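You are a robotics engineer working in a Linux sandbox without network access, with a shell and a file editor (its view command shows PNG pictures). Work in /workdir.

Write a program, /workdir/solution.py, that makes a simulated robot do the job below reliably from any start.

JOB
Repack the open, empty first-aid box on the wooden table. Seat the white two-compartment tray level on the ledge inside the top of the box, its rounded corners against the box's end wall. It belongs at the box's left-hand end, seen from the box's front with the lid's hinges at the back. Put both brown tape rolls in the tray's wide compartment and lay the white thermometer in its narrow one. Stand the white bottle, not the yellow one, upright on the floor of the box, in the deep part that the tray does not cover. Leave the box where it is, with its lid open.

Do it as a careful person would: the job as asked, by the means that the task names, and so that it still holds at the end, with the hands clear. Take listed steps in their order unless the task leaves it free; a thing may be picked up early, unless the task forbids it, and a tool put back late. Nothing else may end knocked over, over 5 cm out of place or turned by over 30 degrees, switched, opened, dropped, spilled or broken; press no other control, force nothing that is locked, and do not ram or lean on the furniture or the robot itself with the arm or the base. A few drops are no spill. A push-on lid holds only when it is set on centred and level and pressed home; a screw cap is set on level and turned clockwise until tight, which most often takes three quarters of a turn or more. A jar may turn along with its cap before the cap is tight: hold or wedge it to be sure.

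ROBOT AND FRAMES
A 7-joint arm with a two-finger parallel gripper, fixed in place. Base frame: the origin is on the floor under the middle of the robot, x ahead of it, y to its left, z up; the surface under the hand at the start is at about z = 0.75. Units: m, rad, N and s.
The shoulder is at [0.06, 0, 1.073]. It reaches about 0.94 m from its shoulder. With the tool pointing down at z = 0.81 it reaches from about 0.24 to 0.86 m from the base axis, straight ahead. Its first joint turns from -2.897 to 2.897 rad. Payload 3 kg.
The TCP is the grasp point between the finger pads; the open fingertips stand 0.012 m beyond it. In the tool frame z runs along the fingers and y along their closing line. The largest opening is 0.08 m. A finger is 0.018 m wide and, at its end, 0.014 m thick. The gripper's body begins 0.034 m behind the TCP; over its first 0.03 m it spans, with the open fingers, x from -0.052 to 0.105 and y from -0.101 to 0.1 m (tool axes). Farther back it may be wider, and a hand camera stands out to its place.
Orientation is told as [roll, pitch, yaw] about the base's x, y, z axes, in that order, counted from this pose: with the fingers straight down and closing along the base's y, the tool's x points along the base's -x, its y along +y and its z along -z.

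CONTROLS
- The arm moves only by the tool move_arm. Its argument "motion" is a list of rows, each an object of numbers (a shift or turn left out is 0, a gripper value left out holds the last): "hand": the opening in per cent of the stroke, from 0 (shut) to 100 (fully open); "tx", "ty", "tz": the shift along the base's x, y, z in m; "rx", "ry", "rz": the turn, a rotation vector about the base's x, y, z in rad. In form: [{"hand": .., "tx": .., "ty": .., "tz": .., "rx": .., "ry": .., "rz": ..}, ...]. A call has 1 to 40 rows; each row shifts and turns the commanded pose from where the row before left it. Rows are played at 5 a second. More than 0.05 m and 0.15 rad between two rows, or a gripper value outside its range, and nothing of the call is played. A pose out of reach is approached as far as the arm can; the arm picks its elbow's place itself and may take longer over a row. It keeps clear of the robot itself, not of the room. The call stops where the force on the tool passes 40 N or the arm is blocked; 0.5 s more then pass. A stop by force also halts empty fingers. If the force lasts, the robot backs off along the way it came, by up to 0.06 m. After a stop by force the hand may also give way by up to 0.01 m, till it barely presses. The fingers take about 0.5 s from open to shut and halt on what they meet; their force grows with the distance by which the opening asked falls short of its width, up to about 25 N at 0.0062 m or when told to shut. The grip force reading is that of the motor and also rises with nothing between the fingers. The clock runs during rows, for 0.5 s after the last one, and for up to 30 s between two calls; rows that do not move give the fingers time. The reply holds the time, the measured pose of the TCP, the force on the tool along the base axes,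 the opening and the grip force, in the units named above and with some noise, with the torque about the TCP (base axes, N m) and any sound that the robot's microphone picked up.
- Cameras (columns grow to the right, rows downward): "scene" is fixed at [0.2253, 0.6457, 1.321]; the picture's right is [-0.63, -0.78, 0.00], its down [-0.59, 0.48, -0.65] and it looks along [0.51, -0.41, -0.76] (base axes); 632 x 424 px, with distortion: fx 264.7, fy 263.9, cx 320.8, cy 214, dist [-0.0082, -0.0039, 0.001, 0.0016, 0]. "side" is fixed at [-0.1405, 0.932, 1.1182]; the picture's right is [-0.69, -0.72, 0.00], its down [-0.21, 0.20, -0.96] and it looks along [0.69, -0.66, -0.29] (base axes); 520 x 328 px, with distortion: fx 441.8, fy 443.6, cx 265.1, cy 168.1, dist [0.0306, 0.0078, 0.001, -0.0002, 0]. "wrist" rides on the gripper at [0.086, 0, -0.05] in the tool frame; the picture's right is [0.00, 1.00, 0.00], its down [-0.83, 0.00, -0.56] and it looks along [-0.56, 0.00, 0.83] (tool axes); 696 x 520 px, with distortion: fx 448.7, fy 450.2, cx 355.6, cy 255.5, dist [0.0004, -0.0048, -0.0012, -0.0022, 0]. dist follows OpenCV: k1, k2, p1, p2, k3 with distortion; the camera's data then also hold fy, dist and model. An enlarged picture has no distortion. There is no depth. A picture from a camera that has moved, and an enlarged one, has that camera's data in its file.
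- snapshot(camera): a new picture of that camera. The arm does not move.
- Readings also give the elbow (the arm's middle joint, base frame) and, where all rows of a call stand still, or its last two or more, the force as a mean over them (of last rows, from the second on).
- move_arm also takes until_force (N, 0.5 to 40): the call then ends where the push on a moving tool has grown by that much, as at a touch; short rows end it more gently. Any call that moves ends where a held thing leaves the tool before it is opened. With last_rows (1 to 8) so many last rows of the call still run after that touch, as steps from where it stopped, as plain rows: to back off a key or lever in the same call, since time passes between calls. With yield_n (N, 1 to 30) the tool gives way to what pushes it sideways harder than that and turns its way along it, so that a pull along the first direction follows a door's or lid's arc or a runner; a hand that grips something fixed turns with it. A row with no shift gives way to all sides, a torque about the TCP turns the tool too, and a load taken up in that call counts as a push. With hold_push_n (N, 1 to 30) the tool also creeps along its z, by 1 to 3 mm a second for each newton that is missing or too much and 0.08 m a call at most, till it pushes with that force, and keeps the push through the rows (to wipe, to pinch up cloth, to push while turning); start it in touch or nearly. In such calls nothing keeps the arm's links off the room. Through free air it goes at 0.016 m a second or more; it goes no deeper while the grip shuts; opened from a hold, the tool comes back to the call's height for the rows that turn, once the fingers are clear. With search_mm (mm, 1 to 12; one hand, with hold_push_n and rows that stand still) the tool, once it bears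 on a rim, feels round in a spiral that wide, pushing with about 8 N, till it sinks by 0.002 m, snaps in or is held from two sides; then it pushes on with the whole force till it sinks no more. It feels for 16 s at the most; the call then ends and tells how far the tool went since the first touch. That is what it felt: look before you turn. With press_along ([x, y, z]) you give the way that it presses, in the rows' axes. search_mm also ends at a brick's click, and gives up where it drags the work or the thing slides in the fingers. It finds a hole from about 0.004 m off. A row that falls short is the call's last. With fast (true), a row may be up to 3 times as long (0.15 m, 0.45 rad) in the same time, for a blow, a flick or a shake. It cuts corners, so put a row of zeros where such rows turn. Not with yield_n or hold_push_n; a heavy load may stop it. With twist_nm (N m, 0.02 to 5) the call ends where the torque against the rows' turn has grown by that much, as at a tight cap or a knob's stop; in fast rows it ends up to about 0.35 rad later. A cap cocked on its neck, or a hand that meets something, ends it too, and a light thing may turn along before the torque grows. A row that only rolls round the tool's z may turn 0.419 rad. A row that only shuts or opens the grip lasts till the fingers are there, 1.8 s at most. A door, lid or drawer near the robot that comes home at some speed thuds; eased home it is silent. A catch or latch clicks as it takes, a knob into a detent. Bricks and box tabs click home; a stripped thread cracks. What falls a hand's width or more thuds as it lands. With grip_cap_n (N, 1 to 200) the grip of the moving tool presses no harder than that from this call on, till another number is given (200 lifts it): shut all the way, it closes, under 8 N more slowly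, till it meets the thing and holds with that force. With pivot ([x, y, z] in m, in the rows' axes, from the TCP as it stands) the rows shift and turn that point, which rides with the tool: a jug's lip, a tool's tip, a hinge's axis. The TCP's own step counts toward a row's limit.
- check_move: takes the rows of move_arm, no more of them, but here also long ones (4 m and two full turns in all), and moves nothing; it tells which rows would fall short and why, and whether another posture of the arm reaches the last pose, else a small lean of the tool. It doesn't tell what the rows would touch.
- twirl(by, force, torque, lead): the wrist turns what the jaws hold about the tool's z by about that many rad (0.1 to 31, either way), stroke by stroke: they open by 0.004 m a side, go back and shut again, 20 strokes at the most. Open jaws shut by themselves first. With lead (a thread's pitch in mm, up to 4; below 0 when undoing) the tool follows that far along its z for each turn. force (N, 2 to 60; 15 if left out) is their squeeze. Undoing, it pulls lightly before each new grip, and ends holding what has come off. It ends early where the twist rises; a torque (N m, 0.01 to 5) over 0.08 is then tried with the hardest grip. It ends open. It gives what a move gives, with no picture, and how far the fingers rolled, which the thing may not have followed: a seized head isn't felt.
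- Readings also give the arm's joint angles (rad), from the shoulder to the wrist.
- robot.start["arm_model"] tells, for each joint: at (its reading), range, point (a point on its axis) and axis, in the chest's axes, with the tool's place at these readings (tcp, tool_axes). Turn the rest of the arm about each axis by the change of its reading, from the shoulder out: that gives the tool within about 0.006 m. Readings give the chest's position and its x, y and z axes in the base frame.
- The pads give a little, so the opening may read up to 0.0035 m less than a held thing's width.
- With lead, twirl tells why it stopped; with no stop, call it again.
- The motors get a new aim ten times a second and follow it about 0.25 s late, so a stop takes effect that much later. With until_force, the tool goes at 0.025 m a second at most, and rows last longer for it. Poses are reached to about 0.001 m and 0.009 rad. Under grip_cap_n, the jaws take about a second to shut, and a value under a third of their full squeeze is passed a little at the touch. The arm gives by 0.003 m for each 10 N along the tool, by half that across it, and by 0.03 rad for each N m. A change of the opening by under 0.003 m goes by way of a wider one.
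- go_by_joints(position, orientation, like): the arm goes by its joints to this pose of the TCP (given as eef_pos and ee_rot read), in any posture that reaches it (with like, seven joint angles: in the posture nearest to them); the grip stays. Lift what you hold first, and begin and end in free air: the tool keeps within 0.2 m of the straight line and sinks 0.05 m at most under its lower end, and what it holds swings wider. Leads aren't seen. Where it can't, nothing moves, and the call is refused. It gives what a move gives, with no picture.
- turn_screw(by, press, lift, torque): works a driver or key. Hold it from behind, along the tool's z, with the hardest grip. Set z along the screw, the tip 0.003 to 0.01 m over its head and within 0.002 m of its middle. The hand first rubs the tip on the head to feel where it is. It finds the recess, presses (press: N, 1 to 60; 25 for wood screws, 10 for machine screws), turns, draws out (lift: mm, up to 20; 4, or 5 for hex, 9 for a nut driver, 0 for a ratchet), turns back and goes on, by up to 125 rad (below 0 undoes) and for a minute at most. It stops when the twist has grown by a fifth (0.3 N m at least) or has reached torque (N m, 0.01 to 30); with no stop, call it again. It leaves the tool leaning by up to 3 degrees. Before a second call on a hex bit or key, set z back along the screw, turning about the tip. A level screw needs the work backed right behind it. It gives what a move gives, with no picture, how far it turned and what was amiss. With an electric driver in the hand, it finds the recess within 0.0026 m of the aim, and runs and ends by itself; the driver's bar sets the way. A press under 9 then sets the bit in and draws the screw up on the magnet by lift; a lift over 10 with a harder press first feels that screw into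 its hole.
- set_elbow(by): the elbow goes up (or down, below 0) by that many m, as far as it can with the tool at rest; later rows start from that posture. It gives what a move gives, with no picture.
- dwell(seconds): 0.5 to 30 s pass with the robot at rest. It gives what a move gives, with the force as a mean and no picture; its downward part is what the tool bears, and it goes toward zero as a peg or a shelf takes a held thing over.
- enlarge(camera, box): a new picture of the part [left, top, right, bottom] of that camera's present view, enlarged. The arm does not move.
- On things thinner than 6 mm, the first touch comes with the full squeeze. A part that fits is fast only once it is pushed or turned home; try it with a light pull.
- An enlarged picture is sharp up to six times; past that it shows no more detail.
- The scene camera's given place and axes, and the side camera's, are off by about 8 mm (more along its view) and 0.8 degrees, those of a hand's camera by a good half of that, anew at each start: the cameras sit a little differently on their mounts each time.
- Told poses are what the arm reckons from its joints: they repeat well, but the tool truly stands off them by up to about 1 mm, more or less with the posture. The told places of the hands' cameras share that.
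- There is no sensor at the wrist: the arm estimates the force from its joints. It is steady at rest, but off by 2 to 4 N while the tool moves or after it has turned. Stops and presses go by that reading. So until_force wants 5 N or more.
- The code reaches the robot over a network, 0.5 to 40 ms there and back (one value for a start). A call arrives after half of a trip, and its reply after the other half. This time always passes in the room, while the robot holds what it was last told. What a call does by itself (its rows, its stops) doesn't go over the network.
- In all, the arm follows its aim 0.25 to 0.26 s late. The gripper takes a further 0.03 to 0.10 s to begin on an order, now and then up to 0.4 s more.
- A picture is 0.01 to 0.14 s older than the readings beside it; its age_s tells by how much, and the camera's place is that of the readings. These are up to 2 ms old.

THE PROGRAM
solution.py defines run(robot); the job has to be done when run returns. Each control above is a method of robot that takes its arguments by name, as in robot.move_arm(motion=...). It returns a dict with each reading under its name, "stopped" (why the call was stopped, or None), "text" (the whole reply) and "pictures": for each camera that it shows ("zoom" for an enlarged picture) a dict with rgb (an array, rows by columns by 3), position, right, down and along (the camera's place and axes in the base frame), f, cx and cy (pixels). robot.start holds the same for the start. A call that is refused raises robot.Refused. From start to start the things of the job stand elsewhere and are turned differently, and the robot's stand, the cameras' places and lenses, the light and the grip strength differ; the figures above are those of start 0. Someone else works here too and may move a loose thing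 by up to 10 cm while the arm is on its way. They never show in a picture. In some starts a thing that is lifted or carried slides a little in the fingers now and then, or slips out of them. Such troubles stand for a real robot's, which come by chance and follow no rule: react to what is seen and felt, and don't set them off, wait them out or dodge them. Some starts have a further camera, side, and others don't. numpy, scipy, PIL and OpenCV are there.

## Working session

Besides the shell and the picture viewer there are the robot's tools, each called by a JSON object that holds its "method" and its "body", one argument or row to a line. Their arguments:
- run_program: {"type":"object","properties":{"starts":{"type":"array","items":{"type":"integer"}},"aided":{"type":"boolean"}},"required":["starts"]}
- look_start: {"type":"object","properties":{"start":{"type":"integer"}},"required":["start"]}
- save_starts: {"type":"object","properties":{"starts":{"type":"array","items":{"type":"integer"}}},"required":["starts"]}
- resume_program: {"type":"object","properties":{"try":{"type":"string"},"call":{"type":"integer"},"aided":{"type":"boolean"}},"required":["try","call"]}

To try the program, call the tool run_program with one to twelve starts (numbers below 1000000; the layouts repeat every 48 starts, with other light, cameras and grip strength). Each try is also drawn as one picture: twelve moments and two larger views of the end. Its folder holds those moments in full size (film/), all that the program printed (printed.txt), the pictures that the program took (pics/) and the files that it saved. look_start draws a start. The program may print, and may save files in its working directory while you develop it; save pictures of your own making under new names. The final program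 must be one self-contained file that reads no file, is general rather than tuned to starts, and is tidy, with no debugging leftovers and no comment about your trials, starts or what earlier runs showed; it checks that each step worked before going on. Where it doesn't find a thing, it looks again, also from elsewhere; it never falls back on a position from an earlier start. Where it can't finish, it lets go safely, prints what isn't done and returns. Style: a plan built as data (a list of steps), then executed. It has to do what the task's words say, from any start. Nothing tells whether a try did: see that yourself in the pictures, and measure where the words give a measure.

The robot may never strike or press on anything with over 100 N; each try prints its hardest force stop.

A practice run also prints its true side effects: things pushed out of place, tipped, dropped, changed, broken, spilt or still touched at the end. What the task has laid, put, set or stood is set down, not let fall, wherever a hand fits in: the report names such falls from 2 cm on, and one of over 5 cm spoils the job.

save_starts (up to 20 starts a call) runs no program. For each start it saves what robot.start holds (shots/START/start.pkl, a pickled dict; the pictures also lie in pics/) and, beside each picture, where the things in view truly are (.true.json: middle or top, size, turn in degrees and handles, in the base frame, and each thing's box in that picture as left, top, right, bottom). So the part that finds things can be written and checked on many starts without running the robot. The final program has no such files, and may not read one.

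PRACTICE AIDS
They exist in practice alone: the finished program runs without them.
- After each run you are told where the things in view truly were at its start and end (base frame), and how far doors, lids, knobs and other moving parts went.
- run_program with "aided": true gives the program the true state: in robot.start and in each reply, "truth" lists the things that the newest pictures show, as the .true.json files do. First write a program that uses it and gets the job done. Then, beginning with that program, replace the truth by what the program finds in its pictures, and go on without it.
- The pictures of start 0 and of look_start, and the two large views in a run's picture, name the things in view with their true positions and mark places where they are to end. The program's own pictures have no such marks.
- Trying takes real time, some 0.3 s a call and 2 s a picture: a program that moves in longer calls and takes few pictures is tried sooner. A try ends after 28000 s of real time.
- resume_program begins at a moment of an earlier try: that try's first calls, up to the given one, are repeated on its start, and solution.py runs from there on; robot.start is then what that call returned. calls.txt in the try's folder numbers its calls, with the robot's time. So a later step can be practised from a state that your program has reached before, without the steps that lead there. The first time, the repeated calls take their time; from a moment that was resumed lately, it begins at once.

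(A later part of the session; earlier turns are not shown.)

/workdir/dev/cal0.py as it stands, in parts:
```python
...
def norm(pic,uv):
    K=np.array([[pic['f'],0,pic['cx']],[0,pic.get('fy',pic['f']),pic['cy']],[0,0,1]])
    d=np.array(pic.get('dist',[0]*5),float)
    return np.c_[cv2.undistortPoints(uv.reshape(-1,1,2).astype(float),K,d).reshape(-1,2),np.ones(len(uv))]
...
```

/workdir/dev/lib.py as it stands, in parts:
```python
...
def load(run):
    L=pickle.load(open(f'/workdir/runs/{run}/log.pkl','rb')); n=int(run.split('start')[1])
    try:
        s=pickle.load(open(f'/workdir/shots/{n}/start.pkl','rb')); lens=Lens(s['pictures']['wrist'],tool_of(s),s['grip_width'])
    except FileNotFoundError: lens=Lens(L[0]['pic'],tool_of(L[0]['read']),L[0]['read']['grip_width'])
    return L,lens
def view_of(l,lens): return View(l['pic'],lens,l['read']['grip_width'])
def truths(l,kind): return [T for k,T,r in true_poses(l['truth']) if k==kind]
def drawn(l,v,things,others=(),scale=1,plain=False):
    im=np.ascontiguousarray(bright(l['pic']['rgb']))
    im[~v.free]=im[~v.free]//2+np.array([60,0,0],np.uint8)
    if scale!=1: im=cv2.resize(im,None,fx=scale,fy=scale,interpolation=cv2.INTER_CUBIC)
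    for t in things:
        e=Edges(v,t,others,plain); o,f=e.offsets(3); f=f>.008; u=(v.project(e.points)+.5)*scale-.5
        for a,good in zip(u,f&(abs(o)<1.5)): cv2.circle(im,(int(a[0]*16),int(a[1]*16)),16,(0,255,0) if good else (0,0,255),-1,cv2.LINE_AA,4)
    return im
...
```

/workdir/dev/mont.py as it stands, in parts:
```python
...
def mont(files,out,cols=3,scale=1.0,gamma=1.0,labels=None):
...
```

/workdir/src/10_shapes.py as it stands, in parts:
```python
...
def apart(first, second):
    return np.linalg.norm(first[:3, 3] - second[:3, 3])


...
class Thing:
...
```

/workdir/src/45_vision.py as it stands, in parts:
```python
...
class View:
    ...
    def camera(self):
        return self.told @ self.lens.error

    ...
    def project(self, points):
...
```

```bash
cd /workdir && cat src/45_vision.py
```

```text
# ---------------------------------------------------------------------------------------------
# Pictures
# ---------------------------------------------------------------------------------------------

def ramp(values, low, high):
    return np.clip((values - low) / (high - low), 0, 1)


def camera_pose(picture):
    result = np.eye(4)
    result[:3] = np.array([picture[key] for key in ("right", "down", "along", "position")]).T
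    return result


class Lens:
    """The wrist camera: its told seat on the tool, the error of that seat, and its colour cast."""

    def __init__(self, picture, tool, opening):
        self.seat = inverse(tool) @ camera_pose(picture)
        self.error = np.eye(4)
        self.cast = np.zeros(2)
        view = View(picture, self, opening)
        fingers = ~view.free & (view.light > np.median(view.light[~view.free])) & (view.colours["wood"] < 0.5)
        self.cast = np.array([np.median(view.yellow[fingers]), np.median(view.red[fingers])])


class View:
    """A picture of the wrist camera. Hues are ratios of colours, which shadows leave as they are."""

    def __init__(self, picture, lens, opening):
        self.lens, self.told = lens, camera_pose(picture)
        self.focal = np.array([picture["f"], picture.get("fy", picture["f"])])
        self.centre = np.array([picture["cx"], picture["cy"]])
        self.distortion = np.array(picture.get("dist", np.zeros(5)), float)
        logs = np.log(cv2.GaussianBlur(picture["rgb"].astype(np.float32), (0, 0), 0.8) + 4)
        self.yellow = yellow = (logs[..., 0] + logs[..., 1]) / 2 - logs[..., 2] - np.float32(lens.cast[0])
        self.red = red = logs[..., 0] - logs[..., 1] - np.float32(lens.cast[1])
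        self.light = logs.mean(2)
        brown = ramp(red, 0.28, 0.42) * ramp(red, 1.1, 0.9)
        wood = ramp(yellow, 0.25, 0.45) * ramp(yellow, 1.2, 1.0) * ramp(red, -0.05, 0.05) * ramp(red, 0.42, 0.3)
        self.colours = {
            "wood": wood, "brown": brown, "not brown": 1 - brown, "not wood": 1 - wood,
            "white": ramp(np.hypot(yellow, red), 0.45, 0.25),
            "blue": ramp(red, -0.1, -0.3) * ramp(yellow, 0.15, -0.1),
            "green": ramp(red, -0.04, -0.16) * ramp(yellow, -0.2, -0.08),
            "yellow": ramp(yellow, 1.0, 1.3)}
        self.free = np.zeros(red.shape, bool)
        self.free[3:-3, 3:-3] = ~self.covered([carry(self.tool, part) for part in finger_parts(opening)], 6)[3:-3, 3:-3]

    @property
    def camera(self):
        return self.told @ self.lens.error

    @property
    def tool(self):
        return self.told @ inverse(self.lens.seat)

    def project(self, points):
        camera = self.camera
        local = (points - camera[:3, 3]) @ camera[:3, :3]
        depth = np.maximum(local[..., 2], 1e-3)
        x, y = np.clip(local[..., 0] / depth, -2, 2), np.clip(local[..., 1] / depth, -2, 2)
        k1, k2, p1, p2, _ = self.distortion
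        r = x * x + y * y
        gain = 1 + k1 * r + k2 * r * r
        return np.stack([x * gain + 2 * p1 * x * y + p2 * (r + 2 * x * x),
                         y * gain + 2 * p2 * x * y + p1 * (r + 2 * y * y)], -1) * self.focal + self.centre

    def on_level(self, pixels, z):
        """Where the rays through pixels meet a level plane."""
        flat = cv2.undistortPoints(((pixels - self.centre) / self.focal)[None], np.eye(3), self.distortion)
        rays = np.c_[flat.reshape(-1, 2), np.ones(len(pixels))] @ self.camera[:3, :3].T
        return self.camera[:3, 3] + rays * (z - self.camera[2, 3]) / np.minimum(rays[:, 2:], -1e-3)

    def at(self, image, pixels):
        columns = np.clip(pixels[..., 0] + 0.5, 0, image.shape[1] - 1).astype(int)
        return image[np.clip(pixels[..., 1] + 0.5, 0, image.shape[0] - 1).astype(int), columns]

    def covered(self, parts, margin):
        """The pixels on which convex parts appear, or within a margin of them."""
        mask = np.zeros(self.light.shape, np.uint8)
        for part in parts:
            cv2.fillConvexPoly(mask, cv2.convexHull(self.project(part).round().astype(np.int32)), 1)
        return cv2.dilate(mask, np.ones((2 * margin + 1,) * 2, np.uint8)) > 0

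    def change(self, image, pixels, normals, offsets):
        """By how much an image rises across each normal, at each offset along it."""
        ends = [pixels[:, None] + (offsets + side)[:, None] * normals[:, None] for side in (-1, 1)]
        before, after = (map_coordinates(image, [e[..., 1], e[..., 0]], order=1, mode="nearest") for e in ends)
        return after - before


# ---------------------------------------------------------------------------------------------
# Edges of things, and poses fitted to them
# ---------------------------------------------------------------------------------------------

EDGE_SPACING, LEAST_CONTRAST, HUE_BLEED = 6.0, 0.008, 0.5
LENS_PLAY = np.array([0.006, 0.006, 0.01, 0.012, 0.012, 0.012])
ON_LEVEL = np.array([0.02, 0.02, 0.0, 0.0, 0.0, 0.3])


def level_line(points):
    return points, np.tile([0.0, 0.0, 1.0], (len(points), 1))


def band(radius, z):
    return lathe((radius, z)), lathe((1.0, 0.0))


# Closed lines that show on a thing besides its outline, with the way their surface faces.
LINES = {
    "box": [level_line(rounded(*BOX_OUTER[:2], BOX_RIM, 0.041)), level_line(rounded(*BOX_OPENING[:2], BOX_RIM, 0.034))],
    "tray": [level_line(rounded(*TRAY_HALF, TRAY_RIM, *TRAY_CORNERS)),
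             level_line(rounded(0.0395, 0.076, TRAY_RIM, 0.030, 0.0005) + [WIDE_X, 0, 0]),
             level_line(rounded(0.0205, 0.076, TRAY_RIM, 0.0005, 0.002) + [NARROW_X, 0, 0])],
    "bottle": [level_line(lathe((CAP_RADIUS, BOTTLE_HEIGHT))), band(BOTTLE_RADIUS, 0.008), band(BOTTLE_RADIUS, 0.056)],
}


def along_line(view, corners):
    """Evenly spaced points on a closed line, their outward normals in the picture, and the corners they follow."""
    corners = np.vstack([corners, corners[:1]])
    lengths = np.linalg.norm(np.diff(corners, axis=0), axis=1)
    distances = np.linalg.norm((corners[1:] + corners[:-1]) / 2 - view.camera[:3, 3], axis=1)
    run = np.r_[0, np.cumsum(lengths / distances * view.focal[0])]
    marks = np.arange(EDGE_SPACING / 2, run[-1], EDGE_SPACING)
    points = np.stack([np.interp(marks, run, axis) for axis in corners.T], 1)
    index = np.searchsorted(run, marks) - 1
    ahead = unit(view.project(points + 1e-4 * unit(corners[index + 1] - corners[index])) - view.project(points))
    return points, ahead[:, ::-1] * [1, -1], index


class Edges:
    """Points on a thing's outline that nothing hides, with their normals in a picture.

    Against the wood, the change of hue marks the outline. Where white stands against white
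    (plain), changes of brightness count too, and so do the lines on the thing."""

    def __init__(self, view, thing, others=(), plain=False):
        self.view, self.kind, self.plain = view, thing.kind, plain
        parts = thing.parts
        shapes = [view.project(part).astype(np.float32) for part in parts]
        hulls = [cv2.convexHull(shape, returnPoints=False)[:, 0] for shape in shapes]
        found = []
        for k, part in enumerate(parts):
            points, normals, _ = along_line(view, part[hulls[k]])
            rest = [shapes[j][hulls[j]] for j in range(len(parts)) if j != k]
            shown = np.array([all(cv2.pointPolygonTest(hull, pixel, True) < -1 for hull in rest)
                              for pixel in map(tuple, view.project(points))], bool)
            found.append((points[shown], normals[shown], np.ones(shown.sum(), bool)))
        for corners, facing in LINES.get(thing.kind, []) * plain:
            points, normals, index = along_line(view, carry(thing.pose, corners))
            shown = np.sum(facing[index] @ thing.pose[:3, :3].T * unit(view.camera[:3, 3] - points), 1) > 0.25
            found.append((points[shown], normals[shown], np.zeros(shown.sum(), bool)))
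        points, normals, outline = (np.concatenate(column) for column in zip(*found))
        shown = view.at(view.free, view.project(points))
        holders = [other for other in others if other.kind in ("box", "tray") and other.kind != thing.kind]
        if holders and shown.any():
            toward = unit(view.camera[:3, 3] - points[shown])[:, None]
            rays = points[shown, None] + np.linspace(0.004, 0.12, 60)[:, None] * toward
            shown[shown] = Room(holders).distance(rays.reshape(-1, 3)).reshape(-1, 60).min(1) > 0.0003
        self.points, self.normals, self.outline = points[shown], normals[shown], outline[shown]

    def contrast(self, offsets):
        """How strong an edge of the right sort lies at each offset along each normal."""
        view, pixels = self.view, self.view.project(self.points)
        hues = -view.red if self.kind == "roll" else 0.9 * view.yellow + 0.45 * view.red
        hue = view.change(hues, pixels, self.normals, offsets + HUE_BLEED)
        light = 0.35 * self.plain * abs(view.change(view.light, pixels, self.normals, offsets))
        return np.where(self.outline[:, None], np.maximum(hue - 0.06, 0) + light * ramp(hue, -0.12, -0.06),
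                        light * ramp(abs(hue), 0.2, 0.1))

    def offsets(self, window):
        """How far along its normal each point's edge lies, and how strong it is."""
        offsets = np.arange(-window - 1, window + 1.1, 0.5)
        contrast = self.contrast(offsets)
        peaks = (contrast[:, 1:-1] >= contrast[:, :-2]) & (contrast[:, 1:-1] > contrast[:, 2:])
        best = 1 + np.argmax(peaks * contrast[:, 1:-1] * np.exp(-(offsets[1:-1] / window) ** 2), 1)
        before, peak, after = (contrast[np.arange(len(best)), best + k] for k in (-1, 0, 1))
        finer = np.clip((before - after) / np.minimum(2 * (before + after - 2 * peak), -1e-9), -1, 1)
        return offsets[best] + 0.5 * finer, peak * peaks.any(1)

    def match(self, tolerance=2.0):
        """The share of the edges that the picture shows in their places."""
        offsets, strength = self.offsets(tolerance + 1)
        return np.sum(ramp(strength, 0.004, 0.025) * (abs(offsets) < tolerance)) / (len(offsets) + 2)


def pull(edges, frame):
    """Pixels along their normals by which edges move for each unit of a twist in a frame."""
    pixels = edges.view.project(edges.points)
    slopes = np.stack([np.sum((edges.view.project(edges.points + 1e-5 * axis) - pixels) * edges.normals, 1) / 1e-5
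                       for axis in frame[:3, :3].T], 1)
    return np.c_[slopes, np.cross(carry(inverse(frame), edges.points), slopes)]


def level_frame(thing):
    return pose(*thing.middle)


def fit(sightings, windows, others=(), plain=False, play=ON_LEVEL, frame=None, lens=None):
    """Move things, each given with its views, onto their edges; with a lens, its error is fitted too.

    play is how far each part of a twist in the frame may go; by default the frame is level."""
    count = len(sightings)
    scale = np.r_[np.tile(play, count), LENS_PLAY * (lens is not None)]
    frames = [level_frame(thing) if frame is None else frame for thing, _ in sightings]
    moved = np.zeros(len(scale))
    for window in windows:
        rows, wanted = [], []
        for k, (thing, views) in enumerate(sightings):
            for view in views:
                edges = Edges(view, thing, others, plain)
                offsets, strength = edges.offsets(window)
                found = strength > LEAST_CONTRAST
                row = np.zeros((found.sum(), len(scale)))
                row[:, 6 * k:6 * k + 6] = pull(edges, frames[k])[found]
                row[:, -6:] = -pull(edges, view.camera)[found]
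                rows.append(row * scale)
                wanted.append(offsets[found])
        rows, wanted = np.vstack(rows), np.concatenate(wanted)
        step = np.zeros(len(scale))
        for tolerance in np.geomspace(2 * window, max(window / 3, 0.7), 10):
            weights = 0.2 / (1 + ((wanted - rows @ step) / tolerance) ** 2) ** 2
            step = np.linalg.solve(rows.T * weights @ rows + np.eye(len(scale)), rows.T @ (weights * wanted) - moved)
        moved += step
        twists = [twist(vector) for vector in (step * scale).reshape(-1, 6)]
        for (thing, _), own, change in zip(sightings, frames, twists):
            thing.pose = own @ change @ inverse(own) @ thing.pose
        if lens is not None:
            lens.error = lens.error @ twists[-1]


# ---------------------------------------------------------------------------------------------
# Finding things by their colours
# ---------------------------------------------------------------------------------------------

def on_axis(xs, z, ys=(0.0,)):
    return block(xs, ys, (z,))


# Points that show a colour from whichever side they are seen; the first of them leads the search.
COLOURS = {
    "box": [("white", np.vstack([[(0, -0.06, 0.05)], rounded(0.108, 0.062, 0.004, 0.029),
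                                 rounded(0.123, 0.083, 0.097, 0.036)]))],
    "tray": [("white", np.vstack([[(0, 0, 0.016)], rounded(0.058, 0.073, 0.002, 0.027, 0.002)[::2],
                                  rounded(0.058, 0.073, 0.031, 0.027, 0.002)[1::2],
                                  block((-0.058, 0.0, 0.058), (-0.035, 0.0, 0.035), (0.016,))]))],
    "roll": [("brown", lathe((0.012, 0.004))[::2]), ("not brown", lathe((0.027, 0.012))[::2])],
    "thermometer": [("blue", on_axis((0.036, 0.030, 0.042), 0.0055)),
                    ("white", on_axis((-0.06, -0.045, -0.03, -0.015, 0.0), 0.0055, (-0.006, 0.006))),
                    ("white", on_axis((0.004, 0.010, 0.016), 0.0055))],
    "bottle": [("white", np.vstack([[(0, 0, 0.08)], lathe((0.014, 0.075), (0.008, 0.112))[::3]])),
               ("not wood", lathe((0.016, 0.004), (0.016, 0.035))[::3])],
    "yellow bottle": [("yellow", block((0.0,), (0.0,), (0.035, 0.01, 0.02, 0.05)))],
}

# The ways in which a thing can come to rest on a level surface.
RESTS = {
    "box": [pose()], "tray": [pose()], "yellow bottle": [pose()], "thermometer": [pose()],
    "roll": [pose(), pose(-ROLL_HEIGHT / 2, 0, ROLL_RADIUS, pitch=rad(90))],
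    "bottle": [pose(), pose(-BOTTLE_HEIGHT / 2, 0, BOTTLE_RADIUS, pitch=rad(90))],
}
ROUND = ("roll", "bottle", "yellow bottle")


def colour_match(view, poses, colour, points):
    """For each pose, the share of the points that show a colour; of each row of points one will do."""
    points = points.reshape(len(points), -1, 3)
    pixels = view.project(carry(poses, points.reshape(-1, 3))).reshape(len(poses), *points.shape[:2], 2)
    return np.where(view.at(view.free, pixels), view.at(view.colours[colour], pixels), 0.45).max(2).mean(1)


def surroundings(kind, rest):
    """Pairs of points round a resting thing, at its foot and top, of which one always shows the table."""
    points = carry(rest, np.vstack(SHAPES[kind]))
    grown = (points[:, None] + lathe((0.007, 0.0))[::2]).reshape(-1, 3)
    hull = cv2.convexHull(grown[:, :2].astype(np.float32))[:, 0]
    hull = np.vstack([hull, hull[:1]])
    run = np.r_[0, np.cumsum(np.linalg.norm(np.diff(hull, axis=0), axis=1))]
    ring = np.stack([np.interp(np.linspace(0, run[-1], 32, endpoint=False), run, axis) for axis in hull.T], 1)
    ring = ring[ring[:, 1] < 0.02] if kind == "box" else ring
    pairs = np.stack([np.c_[ring, np.full(len(ring), z)] for z in (0.0, points[:, 2].max())], 1)
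    return carry(inverse(rest), pairs.reshape(-1, 3)).reshape(pairs.shape)


def likeness(view, kind, poses, around=None):
    """How well a picture's colours agree with a thing in each of the poses, from 0 to 1."""
    probes = COLOURS[kind] + ([] if around is None else [("wood", around)] * 2)
    return np.prod([colour_match(view, poses, *probe) for probe in probes], 0) ** (2 / len(probes))


def best_apart(poses, scores, count):
    """The best poses that differ clearly from each other."""
    chosen = []
    while len(chosen) < count and scores.max(initial=0) > 0.2:
        best = poses[scores.argmax()]
        chosen.append(best)
        change = abs(poses - best)
        scores = np.where((change[:, :3, 3].max(1) < 0.025) & (change[:, :3, :3].max((1, 2)) < 0.5), 0, scores)
    return chosen


def find(view, kind, level=TABLE_Z, near=None, within=0.15, others=()):
    """What may be things of a kind that rest at a level, each with its score, the best first."""
    colour, lead = COLOURS[kind][0][0], COLOURS[kind][0][1][:1]
    rows, columns = np.nonzero(((view.colours[colour] > 0.5) & view.free)[::2, ::2])
    if not len(rows):
        return []
    step = {"box": 0.016, "tray": 0.01, "bottle": 0.007}.get(kind, 0.003)
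    found = []
    for rest in RESTS[kind]:
        around = surroundings(kind, rest) if level < TABLE_Z + 0.001 else None
        spots = view.on_level(2.0 * np.c_[columns, rows], level + carry(rest, lead)[0, 2])
        close = np.linalg.norm(spots[:, :2] - (view.camera[:2, 3] if near is None else near[:2]), axis=1)
        spots = step * np.unique(np.round(spots[close < (0.85 if near is None else within + 0.04), :2] / step), axis=0)
        yaws = [0] if kind in ROUND and tilt(rest) < 0.1 else range(0, 360, 5 if kind == "thermometer" else 12)
        poses, scores = [], []
        for yaw in yaws:
            turned = pose(0, 0, level, rad(yaw)) @ rest
            batch = shifted(np.repeat(turned[None], len(spots), 0), *(spots - carry(turned, lead)[0, :2]).T)
            if around is not None:
                batch = batch[colour_match(view, batch, "wood", around[::4]) > 0.3]
            poses.append(batch)
            scores.append(likeness(view, kind, batch, around))
        for guess in best_apart(np.concatenate(poses), np.concatenate(scores), 4):
            for spread in (1.0, 0.5, 0.25):
                moves = scatter(150, spread * np.array([step, step, 0, 0, 0, 0.12 * (len(yaws) > 1)]))
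                middle = level_frame(Thing(kind, guess))
                options = middle @ moves @ inverse(middle) @ guess
                guess = options[likeness(view, kind, options, around).argmax()]
            thing = Thing(kind, guess)
            distance = np.linalg.norm(thing.middle - view.camera[:3, 3])
            windows = [max(3, round(w * view.focal[0] / distance)) for w in (1.5 * step + 0.004, step + 0.002, 0.003, 0)]
            fit([(thing, [view])], windows, others, around is None)
            score = likeness(view, kind, thing.pose[None], around)[0] * Edges(view, thing, others, around is None).match()
            found.append((score * (1.0 if rest is RESTS[kind][0] else 0.85), thing))
    return sorted(found, key=lambda entry: -entry[0])


def scatter(count, spread):
    """Small moves, the first of them none."""
    vectors = np.random.default_rng(0).normal(size=(count, 6)) * spread
    vectors[0] = 0
    moves = np.tile(np.eye(4), (count, 1, 1))
    moves[:, :3, :3], moves[:, :3, 3] = Rotation.from_rotvec(vectors[:, 3:]).as_matrix(), vectors[:, :3]
    return moves
```

```bash
cd /workdir && cat dev/aided.py dev/spy.py dev/lib.py dev/t1.py dev/t2.py dev/build.sh dev/show.py
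```

```text
import sys, time, traceback
sys.path.append('/workdir/dev')
from spy import Spy, true_poses

CAMERA = np.eye(4)
CAMERA[:3, :3] = np.array([[0, 1, 0], [-0.829, 0, -0.559], [-0.559, 0, 0.829]]).T
CAMERA[:3, 3] = 0.086, 0, -0.05


class Job:
    def __init__(s, robot):
        s.robot = robot
        s.arm = Arm(robot)
        s.things = {}
        s.held = None
        s.update()

    def update(s):
        for k, T, raw in true_poses(s.robot.truth):
            name = k
            if k == 'roll':
                have = [n for n in s.things if n.startswith('roll')]
                near = sorted(have, key=lambda n: apart(s.things[n].pose, T))
                if s.held and s.held.startswith('roll') and apart(T, s.arm.pose) < .05: name = s.held
                elif near and (len(have) == 2 or apart(s.things[near[0]].pose, T) < .02): name = near[0]
                else: name = f'roll{len(have)}'
            old = s.things.get(name)
            if old and name != s.held and (apart(old.pose, T) > .003 or abs(wrapped(heading(old.pose) - heading(T))) > .06):
                print(f'   !! {name} moved by {(T - old.pose)[:3, 3].round(3)} yaw {np.degrees(wrapped(heading(T) - heading(old.pose))):.0f} tilt {raw.get("tilt")} t={s.arm.reading["t"]:.1f} tcp dist {apart(old.pose, s.arm.pose):.3f} tag {s.robot.tag}')
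            s.things[name] = Thing(k, T); s.things[name].raw = raw
        if 'box' in s.things:
            s.things['yellow'] = Thing('yellow bottle', s.things['box'].pose @ pose(.28, 0, 0))

    def snap(s, tag, show=None):
        s.robot.tag = tag
        s.robot.snapshot(camera='wrist')
        s.update()
        if show:
            t = s.things[show]
            rel = inverse(s.arm.pose) @ np.r_[t.raw['centre'], 1]
            print(f'  {tag:22s} t={s.arm.reading["t"]:6.1f} w={s.arm.width * 1000:5.1f} rel={(rel[:3] * 1000).round(1)} yaw-tool={np.degrees(wrapped(heading(t.pose) - s.arm.reading["ee_rot"][2])):.1f} tilt={t.raw["tilt"]} z={t.raw["foot_top_z"]} F={s.arm.reading["contact_force"]}')

    def room(s, without=None):
        return Room([t for n, t in s.things.items() if n != without])

    def body(s):
        pts = hand_points(s.arm.opening if not s.held else s.arm.width)[0]
        if s.held: pts = np.vstack([pts, carry(s.hold, np.vstack(SHAPES[s.things[s.held].kind]))])
        return pts

    def travel(s, end, **k):
        s.arm.go(*route(s.arm, s.room(s.held), end, s.body()), **k)

    def view(s, point, yaws, dist, tag, leans=(0,)):
        poses = []
        for yaw in yaws:
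            for lean in leans:
                for d in (dist, dist + .04, dist + .08):
                    T = hand_pose((0, 0, 0), yaw, lean)
                    T[:3, 3] = point - (T @ CAMERA @ [0, -.1 * d, d, 1])[:3]
                    poses.append(T)
        poses = np.array(poses)
        ok = (s.arm.slack(poses) > 0) & (s.room().spare(poses, hand_points(.08)[0]) > .03)
        if ok.any():
            s.travel(poses[ok.argmax()], opening=.08); s.arm.rest(); s.snap(tag)
        else: print('no view', tag)

    def survey(s):
        a0 = s.arm.bearing(s.things['tray'].middle) if 'tray' in s.things else s.arm.bearing(s.arm.pose[:3, 3])
        for a in a0 + rad(np.array([-35, 0, 35, 70])):
            if abs(a) > 2.8: continue
            s.arm.go(*swing(s.arm, s.arm.aim, hand_pose(s.arm.point_at(a, .31, 1.13), a))[1:])
            s.snap('survey')

    def transfer(s, name, grips, goals, rise, rise_goal):
        arm = s.arm
        for attempt in range(4):
            def choose(turn):
                thing = s.things[name]
                starts = Choices(*unzipped(spins(thing.pose) if thing.kind in ('roll', 'bottle') else [(thing.pose, 0)]))
                t0 = time.process_time()
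                A, ca = best_ends(arm, s.room(name), starts, grips.poses, grips.opening, rise, turn)
                B, cb = best_ends(arm, s.room(name), goals(), grips.poses, grips.release, rise_goal)
                c = ca + cb + grips.costs; g = c.argmin()
                print(f'{name}: grip {g} at {grips.poses[g][:3, 3].round(3)} z-axis {grips.poses[g][:3, 2].round(2)} cost {ca[g]:.2f} {cb[g]:.2f} {grips.costs[g]:.2f} feasible {np.isfinite(ca).sum()} {np.isfinite(cb).sum()} cpu {time.process_time() - t0:.1f}')
                if not np.isfinite(c[g]): raise Setback('no grip')
                return A[g], grips.poses[g], B[g]
            s.snap(name + ' before')
            A, G, B = choose(0.2)
            s.travel(shifted(A @ G, z=rise), opening=.08)
            s.snap(name + ' hover', name)
            if apart(A, s.things[name].pose) > .003 or s.things[name].raw['tilt'] > 20: continue
            arm.settle(shifted(A @ G, z=.045))
            s.snap(name + ' near', name)
            if apart(A, s.things[name].pose) > .003: arm.go(shifted(A @ G, z=rise)); continue
            arm.grip(grips.opening)
            left = arm.feel_down(A @ G)
            s.snap(name + ' down', name)
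            if left > .003: print('touch', left); arm.go(shifted(A @ G, z=rise)); continue
            arm.grip(0, 2)
            s.held, s.hold = name, inverse(G)
            s.snap(name + ' shut', name)
            ok = arm.follow([shifted(A @ G, z=rise)], row_shift=.02)
            s.snap(name + ' lifted', name)
            if not ok or arm.width < .0005 + grips.width - .005: print('LOST', arm.reading['text']); s.held = None; arm.grip(.08); continue
            path = route(arm, s.room(name), shifted(B @ G, z=rise_goal), s.body())
            half = len(path) // 2
            lost = False
            for part, tag in ((path[:half], ' midway'), (path[half:], ' over')):
                ok = arm.follow(part)
                s.snap(name + tag, name)
                if not ok or arm.width < max(.0005, grips.width - .005): lost = True; break
            if lost: print('LOST', arm.reading['text']); s.held = None; arm.grip(.08); continue
            off = s.things['box'].pose[:3, 0] * (.004 if name == 'tray' else 0)
            arm.settle(shifted(B @ G, *(off + [0, 0, .042 if name != 'bottle' else .03])))
            s.snap(name + ' rim', name)
            left = arm.feel_down(shifted(B @ G, *(off + [0, 0, .003])))
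            s.snap(name + ' low', name)
            arm.go(shifted(B @ G, z=.003))
            left = arm.feel_down(shifted(B @ G, z=0))
            s.snap(name + ' set', name)
            arm.grip(grips.release, 3)
            s.snap(name + ' released', name)
            arm.go(shifted(B @ G, z=rise_goal), row_shift=.02)
            s.snap(name + ' left', name)
            s.held = None
            rel = inverse(s.things['box'].pose) @ s.things[name].pose
            print(f'== {name} in box: {(rel[:3, 3] * 1000).round(1)} yaw {np.degrees(heading(rel)):.1f} tilt {s.things[name].raw["tilt"]}')
            return


def run(robot):
    robot = Spy(robot)
    out = sys.stdout; sys.stdout = open('notes.txt', 'w')
    try:
        j = Job(robot); T = j.things; arm = j.arm
        j.survey()
        b = arm.bearing(T['tray'].middle)
        for yaw, d in ((-80, .3), (0, .24), (90, .3), (170, .28)):
            j.view(T['tray'].middle, [b + rad(yaw)], d, 'tray view')
        b = heading(T['box'].pose) + np.pi / 2
        j.view(carry(T['box'].pose, np.array([[0, 0, .09]]))[0], [b], .3, 'box view')
        for name, grips, goals, rise, rise_goal in (
                ('tray', tray_grips(), lambda: seat_goals(T['box']), .13, .07),
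                ('roll0', roll_grips(), lambda: roll_goals(T['tray']), .1, .07),
                ('roll1', roll_grips(), lambda: roll_goals(T['tray'], T['roll0']), .1, .07),
                ('thermometer', thermometer_grips(), lambda: thermometer_goals(T['tray']), .1, .07),
                ('bottle', bottle_grips(), lambda: bottle_goals(T['box']), .08, .125)):
            try:
                j.transfer(name, grips, goals, rise, rise_goal)
            except Setback as e:
                print('SETBACK', e, arm.reading['text'])
                if j.held or name == 'tray': break
            j.view(carry(T['box'].pose, np.array([[0, 0, .09]]))[0], [b], .22, 'check ' + name, leans=(rad(-15), 0))
    except Exception:
        traceback.print_exc(file=sys.stdout)
    robot.save(); sys.stdout.close(); sys.stdout = out
import pickle, time
import numpy as np
from scipy.spatial.transform import Rotation as Rot

KIND = {'lift-out tray': ('tray', .0165), 'plaster tape roll': ('roll', .0125), 'digital thermometer': ('thermometer', .0055),
        'alcohol bottle': ('bottle', .0565)}


def true_poses(truth):
    """list of (kind, pose4x4, raw)"""
    if isinstance(truth, dict):
        truth = truth['things']
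    out = []
    for t in truth or []:
        T = np.eye(4)
        if t['name'] in KIND:
            k, h = KIND[t['name']]
            T[:3, :3] = Rot.from_euler('z', t.get('yaw', 0), degrees=True).as_matrix()
            T[:3, 3] = np.array(t['centre']) - [0, 0, h]
            out.append((k, T, t))
        elif t['name'] == 'first-aid box ledge':
            T[:3, :3] = Rot.from_euler('z', t['yaw'], degrees=True).as_matrix()
            T[:3, 3] = np.array(t['top']) + T[:3, 0] * .055 - [0, 0, .064]
            out.append(('box', T, t))
    return out


class Spy:
    """logs calls, pictures and truth"""

    def __init__(s, robot):
        s.r = robot; s.start = robot.start; s.Refused = robot.Refused
        s.log = []; s.tag = ''; s.read = robot.start; s.truth = robot.start.get('truth'); s.calls = 0
        s.moves = []

    def __getattr__(s, name):
        f = getattr(s.r, name)

        def call(**k):
            r = f(**k); s.calls += 1
            if r.get('truth'): s.truth = r['truth']
            if 'eef_pos' in r:
                s.read = r
                s.moves.append(dict(call=s.calls, tag=s.tag, name=name, read={a: b for a, b in r.items() if a not in ('pictures',)}))
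                if r.get('stopped') or 'sound' in r['text'].lower() or 'out of reach' in r['text']:
                    print(f'   [call {s.calls} t={r["t"]:.1f}] stopped={r.get("stopped")} force={r["contact_force"]}',
                          [l for l in r['text'].split('\n') if 'sound' in l.lower() or 'reach' in l or 'heard' in l])
            for cam, p in (r.get('pictures') or {}).items():
                s.log.append(dict(tag=s.tag, call=s.calls, cam=cam, pic=p, truth=r.get('truth'),
                                  read={a: b for a, b in s.read.items() if a not in ('pictures', 'truth', 'text')}))
            return r
        return call

    def save(s):
        pickle.dump(s.log, open('log.pkl', 'wb'))
        pickle.dump(s.moves, open('moves.pkl', 'wb'))
import glob,sys,pickle,time
sys.path.append('/workdir/dev')
exec(''.join(open(f).read() for f in sorted(glob.glob('/workdir/src/[0-9]*.py'))))
from spy import true_poses
from mont import mont
from show import bright
np.set_printoptions(suppress=True,precision=2,linewidth=200)
def tool_of(read):
    r=pose(*read['eef_pos'],*read['ee_rot'][::-1]); r[:3,:3]=r[:3,:3]@TOOL_DOWN; return r
def load(run):
    L=pickle.load(open(f'/workdir/runs/{run}/log.pkl','rb')); n=int(run.split('start')[1])
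    try:
        s=pickle.load(open(f'/workdir/shots/{n}/start.pkl','rb')); lens=Lens(s['pictures']['wrist'],tool_of(s),s['grip_width'])
    except FileNotFoundError: lens=Lens(L[0]['pic'],tool_of(L[0]['read']),L[0]['read']['grip_width'])
    return L,lens
def view_of(l,lens): return View(l['pic'],lens,l['read']['grip_width'])
def truths(l,kind): return [T for k,T,r in true_poses(l['truth']) if k==kind]
def drawn(l,v,things,others=(),scale=1,plain=False):
    im=np.ascontiguousarray(bright(l['pic']['rgb']))
    im[~v.free]=im[~v.free]//2+np.array([60,0,0],np.uint8)
    if scale!=1: im=cv2.resize(im,None,fx=scale,fy=scale,interpolation=cv2.INTER_CUBIC)
    for t in things:
        e=Edges(v,t,others,plain); o,f=e.offsets(3); f=f>.008; u=(v.project(e.points)+.5)*scale-.5
        for a,good in zip(u,f&(abs(o)<1.5)): cv2.circle(im,(int(a[0]*16),int(a[1]*16)),16,(0,255,0) if good else (0,0,255),-1,cv2.LINE_AA,4)
    return im
def err(t,T):
    d=inverse(T)@t.pose; return np.r_[d[:3,3]*1000, np.degrees(heading(d))]
from lib import *
ims=[]
for run in sys.argv[1:]:
    L,lens=load(run); print(run,lens.cast)
    for i,l in enumerate(L):
        if l['tag']!='survey': continue
        v=view_of(l,lens); T=[]
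        for kind in COLOURS:
            t0=time.process_time(); F=find(v,kind); dt=time.process_time()-t0
            o=''
            for sc,t in F[:3]:
                tr=truths(l,kind); d=min([apart(t.pose,x) for x in tr],default=9)
                good=d<.02 and (kind in ROUND or abs(err(t,tr[0])[1])<15) and tilt(t.pose)<.1
                if sc>.15 or good: o+=f" {sc:.2f}{'*' if good else '~' if d<.03 else ''}"+(f"({d*1000:.0f})" if good else '')
                if sc>.3:T.append(t)
            if o: print(f'  {i} {kind:13s} {dt:.1f}s',o)
        ims.append(drawn(l,v,T))
mont(ims[:12],'view/a.png',4,.62)
from lib import *
ims=[]; cal={}
for run in sys.argv[1:]:
    L,lens=load(run)
    tv=[(l,view_of(l,lens)) for l in L if l['tag']=='tray view']; bv=[(l,view_of(l,lens)) for l in L if l['tag']=='box view']
    sv=[(l,view_of(l,lens)) for l in L if l['tag']=='survey']
    t0=time.process_time()
    tray=max((f for l,v in sv for f in find(v,'tray')),key=lambda f:f[0])[1]
    TT,TB=truths(tv[0][0],'tray')[0],(truths(bv[0][0],'box') or [None])[0]
    fit([(tray,[v for l,v in tv+sv])],(24,16,10,6,3,2,2),lens=lens)
    print(run,'tray',err(tray,TT),(lens.error[:3,3]*1000),np.degrees(turn_between(np.eye(4),lens.error)),np.array([Edges(v,tray).match() for l,v in tv]))
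    F=sorted((f for l,v in sv for f in find(v,'box')),key=lambda f:-f[0]); print('   coarse box',[(round(float(s),2),int(apart(t.pose,TB)*1000)) for s,t in F[:5]])
    F=find(bv[0][1],'box'); print('   close box',[(round(float(s),2),int(apart(t.pose,TB)*1000)) for s,t in F[:5]]); box=F[0][1]
    fit([(box,[v for l,v in bv])],(6,3,2)); e1=err(box,TB)
    fit([(tray,[v for l,v in tv+sv]),(box,[v for l,v in bv+sv])],(3,2,2),lens=lens)
    print('   box',e1,'both',err(tray,TT),err(box,TB),(lens.error[:3,3]*1000),np.degrees(turn_between(np.eye(4),lens.error)))
    cal[run]=lens.error
    ims+=[drawn(*bv[0],[box],plain=True)]
pickle.dump(cal,open('dev/cal.pkl','wb'))
mont(ims[:3],'view/a.png',3,.9)
#!/bin/bash
# build.sh [extra files]: solution.py from src/*.py
cd /workdir; cat src/[0-9]*.py "$@" > solution.py; python3 -c "import ast;ast.parse(open('solution.py').read())" && wc -l solution.py
import sys,pickle,cv2,numpy as np
sys.path.append('/workdir/dev')
from mont import mont
def bright(rgb):
    im=rgb[:,:,::-1].astype(np.float32); g=np.percentile(im,99)
    return (255*np.clip(im/g,0,1)**.75).astype(np.uint8)
if __name__=='__main__':
    out,cols,scale=sys.argv[1],int(sys.argv[2]),float(sys.argv[3]); ims=[];labs=[]
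    for spec in sys.argv[4:]:
        run,tags=spec.split(':'); L=pickle.load(open(f'/workdir/runs/{run}/log.pkl','rb'))
        for tag in tags.split(','):
            for i,l in enumerate(L):
                if l['tag']==tag or str(i)==tag: ims.append(bright(l['pic']['rgb'])); labs.append(f"{run} {i} {l['tag']}")
    mont(ims,out,cols,scale,1,labs)
```

View /workdir/start0/pics/000_scene.png

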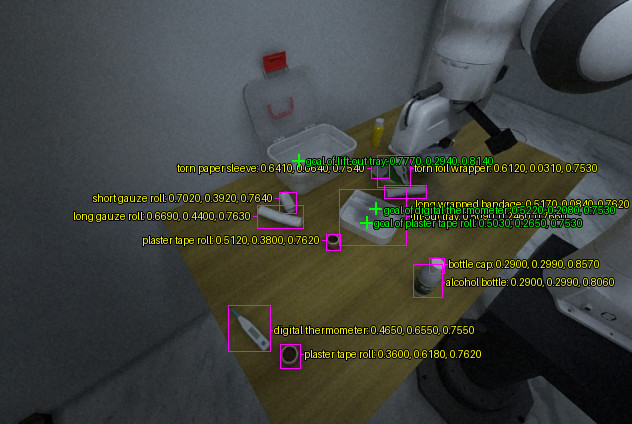

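```bash
cd /workdir && nproc && ls runs && cat dev/mont.py && python3 - <<'PYEOF'
import re
s=open('dev/t1.py').read()
s=s.replace("L,lens=load(run); print(run,lens.cast)","L,lens=load(run); lens.error=pickle.load(open('dev/cal.pkl','rb'))[run]; print(run,lens.cast)")
open('dev/t1.py','w').write(s)
import pickle
print(list(pickle.load(open('dev/cal.pkl','rb'))))
PYEOF
python3 dev/t1.py 007_start0 008_start1 008_start3
```

```text
2
003_start0
004_start0
005_start0
006_start0
007_start0
008_start1
008_start13
008_start15
008_start3
008_start4
008_start5
008_start6
008_start7
009_start3
009_start4
import sys,cv2,numpy as np
def mont(files,out,cols=3,scale=1.0,gamma=1.0,labels=None):
    ims=[]
    for i,f in enumerate(files):
        im=cv2.imread(f) if isinstance(f,str) else f
        if gamma!=1: im=(255*(im/255.)**gamma).astype(np.uint8)
        if scale!=1: im=cv2.resize(im,None,fx=scale,fy=scale,interpolation=cv2.INTER_AREA if scale<1 else cv2.INTER_CUBIC)
        im=im.copy()
        lab=labels[i] if labels else (f[-32:] if isinstance(f,str) else str(i))
        cv2.putText(im,lab,(4,14),0,0.45,(0,255,255),1)
        ims.append(im)
    h=max(i.shape[0] for i in ims);w=max(i.shape[1] for i in ims)
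    rows=(len(ims)+cols-1)//cols
    M=np.zeros((rows*h,cols*w,3),np.uint8)
    for k,im in enumerate(ims):
        M[(k//cols)*h:(k//cols)*h+im.shape[0],(k%cols)*w:(k%cols)*w+im.shape[1]]=im
    cv2.imwrite(out,M)
if __name__=='__main__':
    mont(sys.argv[5:],sys.argv[1],int(sys.argv[2]),float(sys.argv[3]),float(sys.argv[4]))
['007_start0', '008_start1', '008_start3', '008_start4', '008_start5', '008_start6', '008_start7', '008_start13', '008_start15']
007_start0 [-0.12 -0.11]
  0 tray          0.8s  0.71*(1) 0.43*(2) 0.32
  0 thermometer   0.4s  0.25 0.23 0.22
  0 bottle        1.4s  0.31 0.28 0.19
  1 box           0.4s  0.44*(0) 0.17
  1 tray          0.8s  0.98*(1) 0.98*(1) 0.54*(2)
  1 roll          0.2s  0.49*(3) 0.33~ 0.33~
  1 thermometer   0.1s  0.90*(2) 0.25*(15)
  1 bottle        1.2s  0.73*(1) 0.40 0.39
  2 box           0.4s  0.18
  2 tray          0.6s  0.69*(1) 0.38*(1) 0.18
  2 roll          0.2s  0.51*(3) 0.41~ 0.38*(3)
  2 thermometer   0.1s  0.89*(2) 0.34*(15)
  2 bottle        1.1s  0.85*(1) 0.41 0.36
  3 tray          0.6s  0.19 0.16
  3 roll          0.1s  0.35~ 0.34~ 0.34~
  3 bottle        1.1s  0.20 0.20 0.17
008_start1 [-0.06 -0.07]
  0 tray          0.8s  0.68*(1) 0.35*(1) 0.32
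  0 thermometer   0.4s  0.27 0.26 0.23
  0 bottle        1.2s  0.34 0.28 0.16
  1 box           0.3s  0.49*(1)
  1 tray          0.7s  0.98*(1) 0.55*(1)
  1 roll          0.1s  0.46*(3) 0.35~ 0.32~
  1 thermometer   0.1s  0.95*(1) 0.18
  1 bottle        1.2s  0.74*(1) 0.43 0.38
  1 yellow bottle 0.0s  0.17
  2 tray          0.6s  0.63*(1) 0.34*(1)
  2 roll          0.2s  0.49*(2) 0.41*(2) 0.33~
  2 thermometer   0.1s  0.96*(2) 0.18~
  2 bottle        1.1s  0.79*(1) 0.38 0.38
  3 roll          0.1s  0.41*(2) 0.37~ 0.28~
  3 thermometer   0.1s  0.86*(2)
  3 bottle        1.1s  0.75*(1) 0.29~ 0.25
008_start3 [-0.2  -0.15]
  0 tray          0.6s  0.66*(1) 0.39 0.34
  0 thermometer   0.4s  0.31 0.28 0.27
  0 bottle        1.0s  0.35 0.29
  1 box           0.3s  0.38*(2)
  1 tray          0.7s  0.98*(1) 0.98*(1) 0.52*(1)
  1 roll          0.2s  0.55*(3) 0.46*(5) 0.33~
  1 thermometer   0.1s  0.26
  1 bottle        1.1s  0.80*(1) 0.49~ 0.42
  2 box           0.4s  0.20
  2 tray          0.6s  0.73*(1) 0.40*(1) 0.19
  2 roll          0.2s  0.54*(2) 0.38*(4) 0.38~
  2 thermometer   0.1s  0.95*(2) 0.95*(2) 0.31~
  2 bottle        1.1s  0.84*(1) 0.53~ 0.41*(18)
  3 roll          0.1s  0.55*(2) 0.30~ 0.26~
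  3 thermometer   0.1s  0.91*(2)
  3 bottle        1.0s  0.23 0.23 0.19
```

View /workdir/view/a.png

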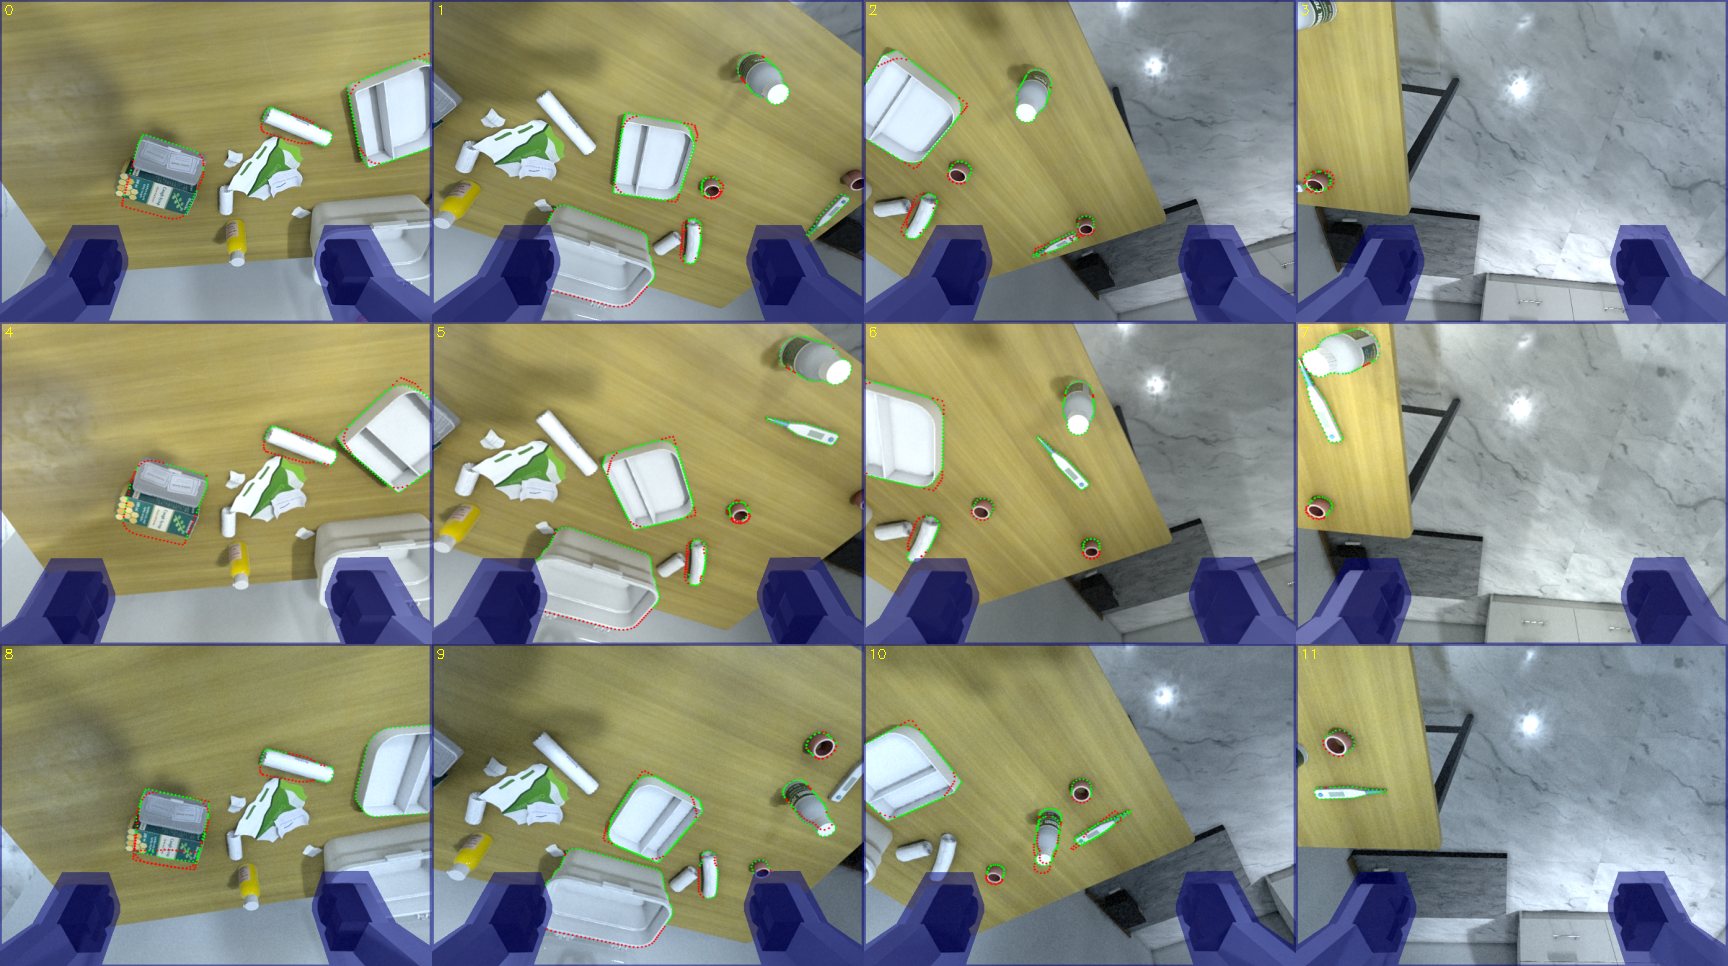

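```bash
cd /workdir && cat > dev/t3.py <<'PYEOF'
from lib import *
cal=pickle.load(open('dev/cal.pkl','rb'))
ims=[]
for run in ['007_start0','008_start3','008_start6']:
    L,lens=load(run); lens.error=cal[run]
    for tag in ['survey','roll0 hover','roll0 near','roll0 down','roll0 lifted','check roll1']:
        for l in L:
            if l['tag']==tag and truths(l,'roll'):
                v=view_of(l,lens); T=min(truths(l,'roll'),key=lambda T:apart(T,v.tool)); t=Thing('roll',T)
                u=v.project(t.middle); r=int(.032*v.focal[0]/np.linalg.norm(t.middle-v.camera[:3,3]))
                if u[0]<r or u[1]<r or u[0]>696-r: continue
                im=drawn(l,v,[t],scale=4); im=cv2.copyMakeBorder(im,0,400,0,0,0)
                c=(u*4).astype(int); ims.append(cv2.resize(im[c[1]-4*r:c[1]+4*r,c[0]-4*r:c[0]+4*r],(260,260),interpolation=cv2.INTER_AREA)); break
mont(ims,'view/a.png',6,1)
PYEOF
python3 dev/t3.py
```

```text
(no output)
```

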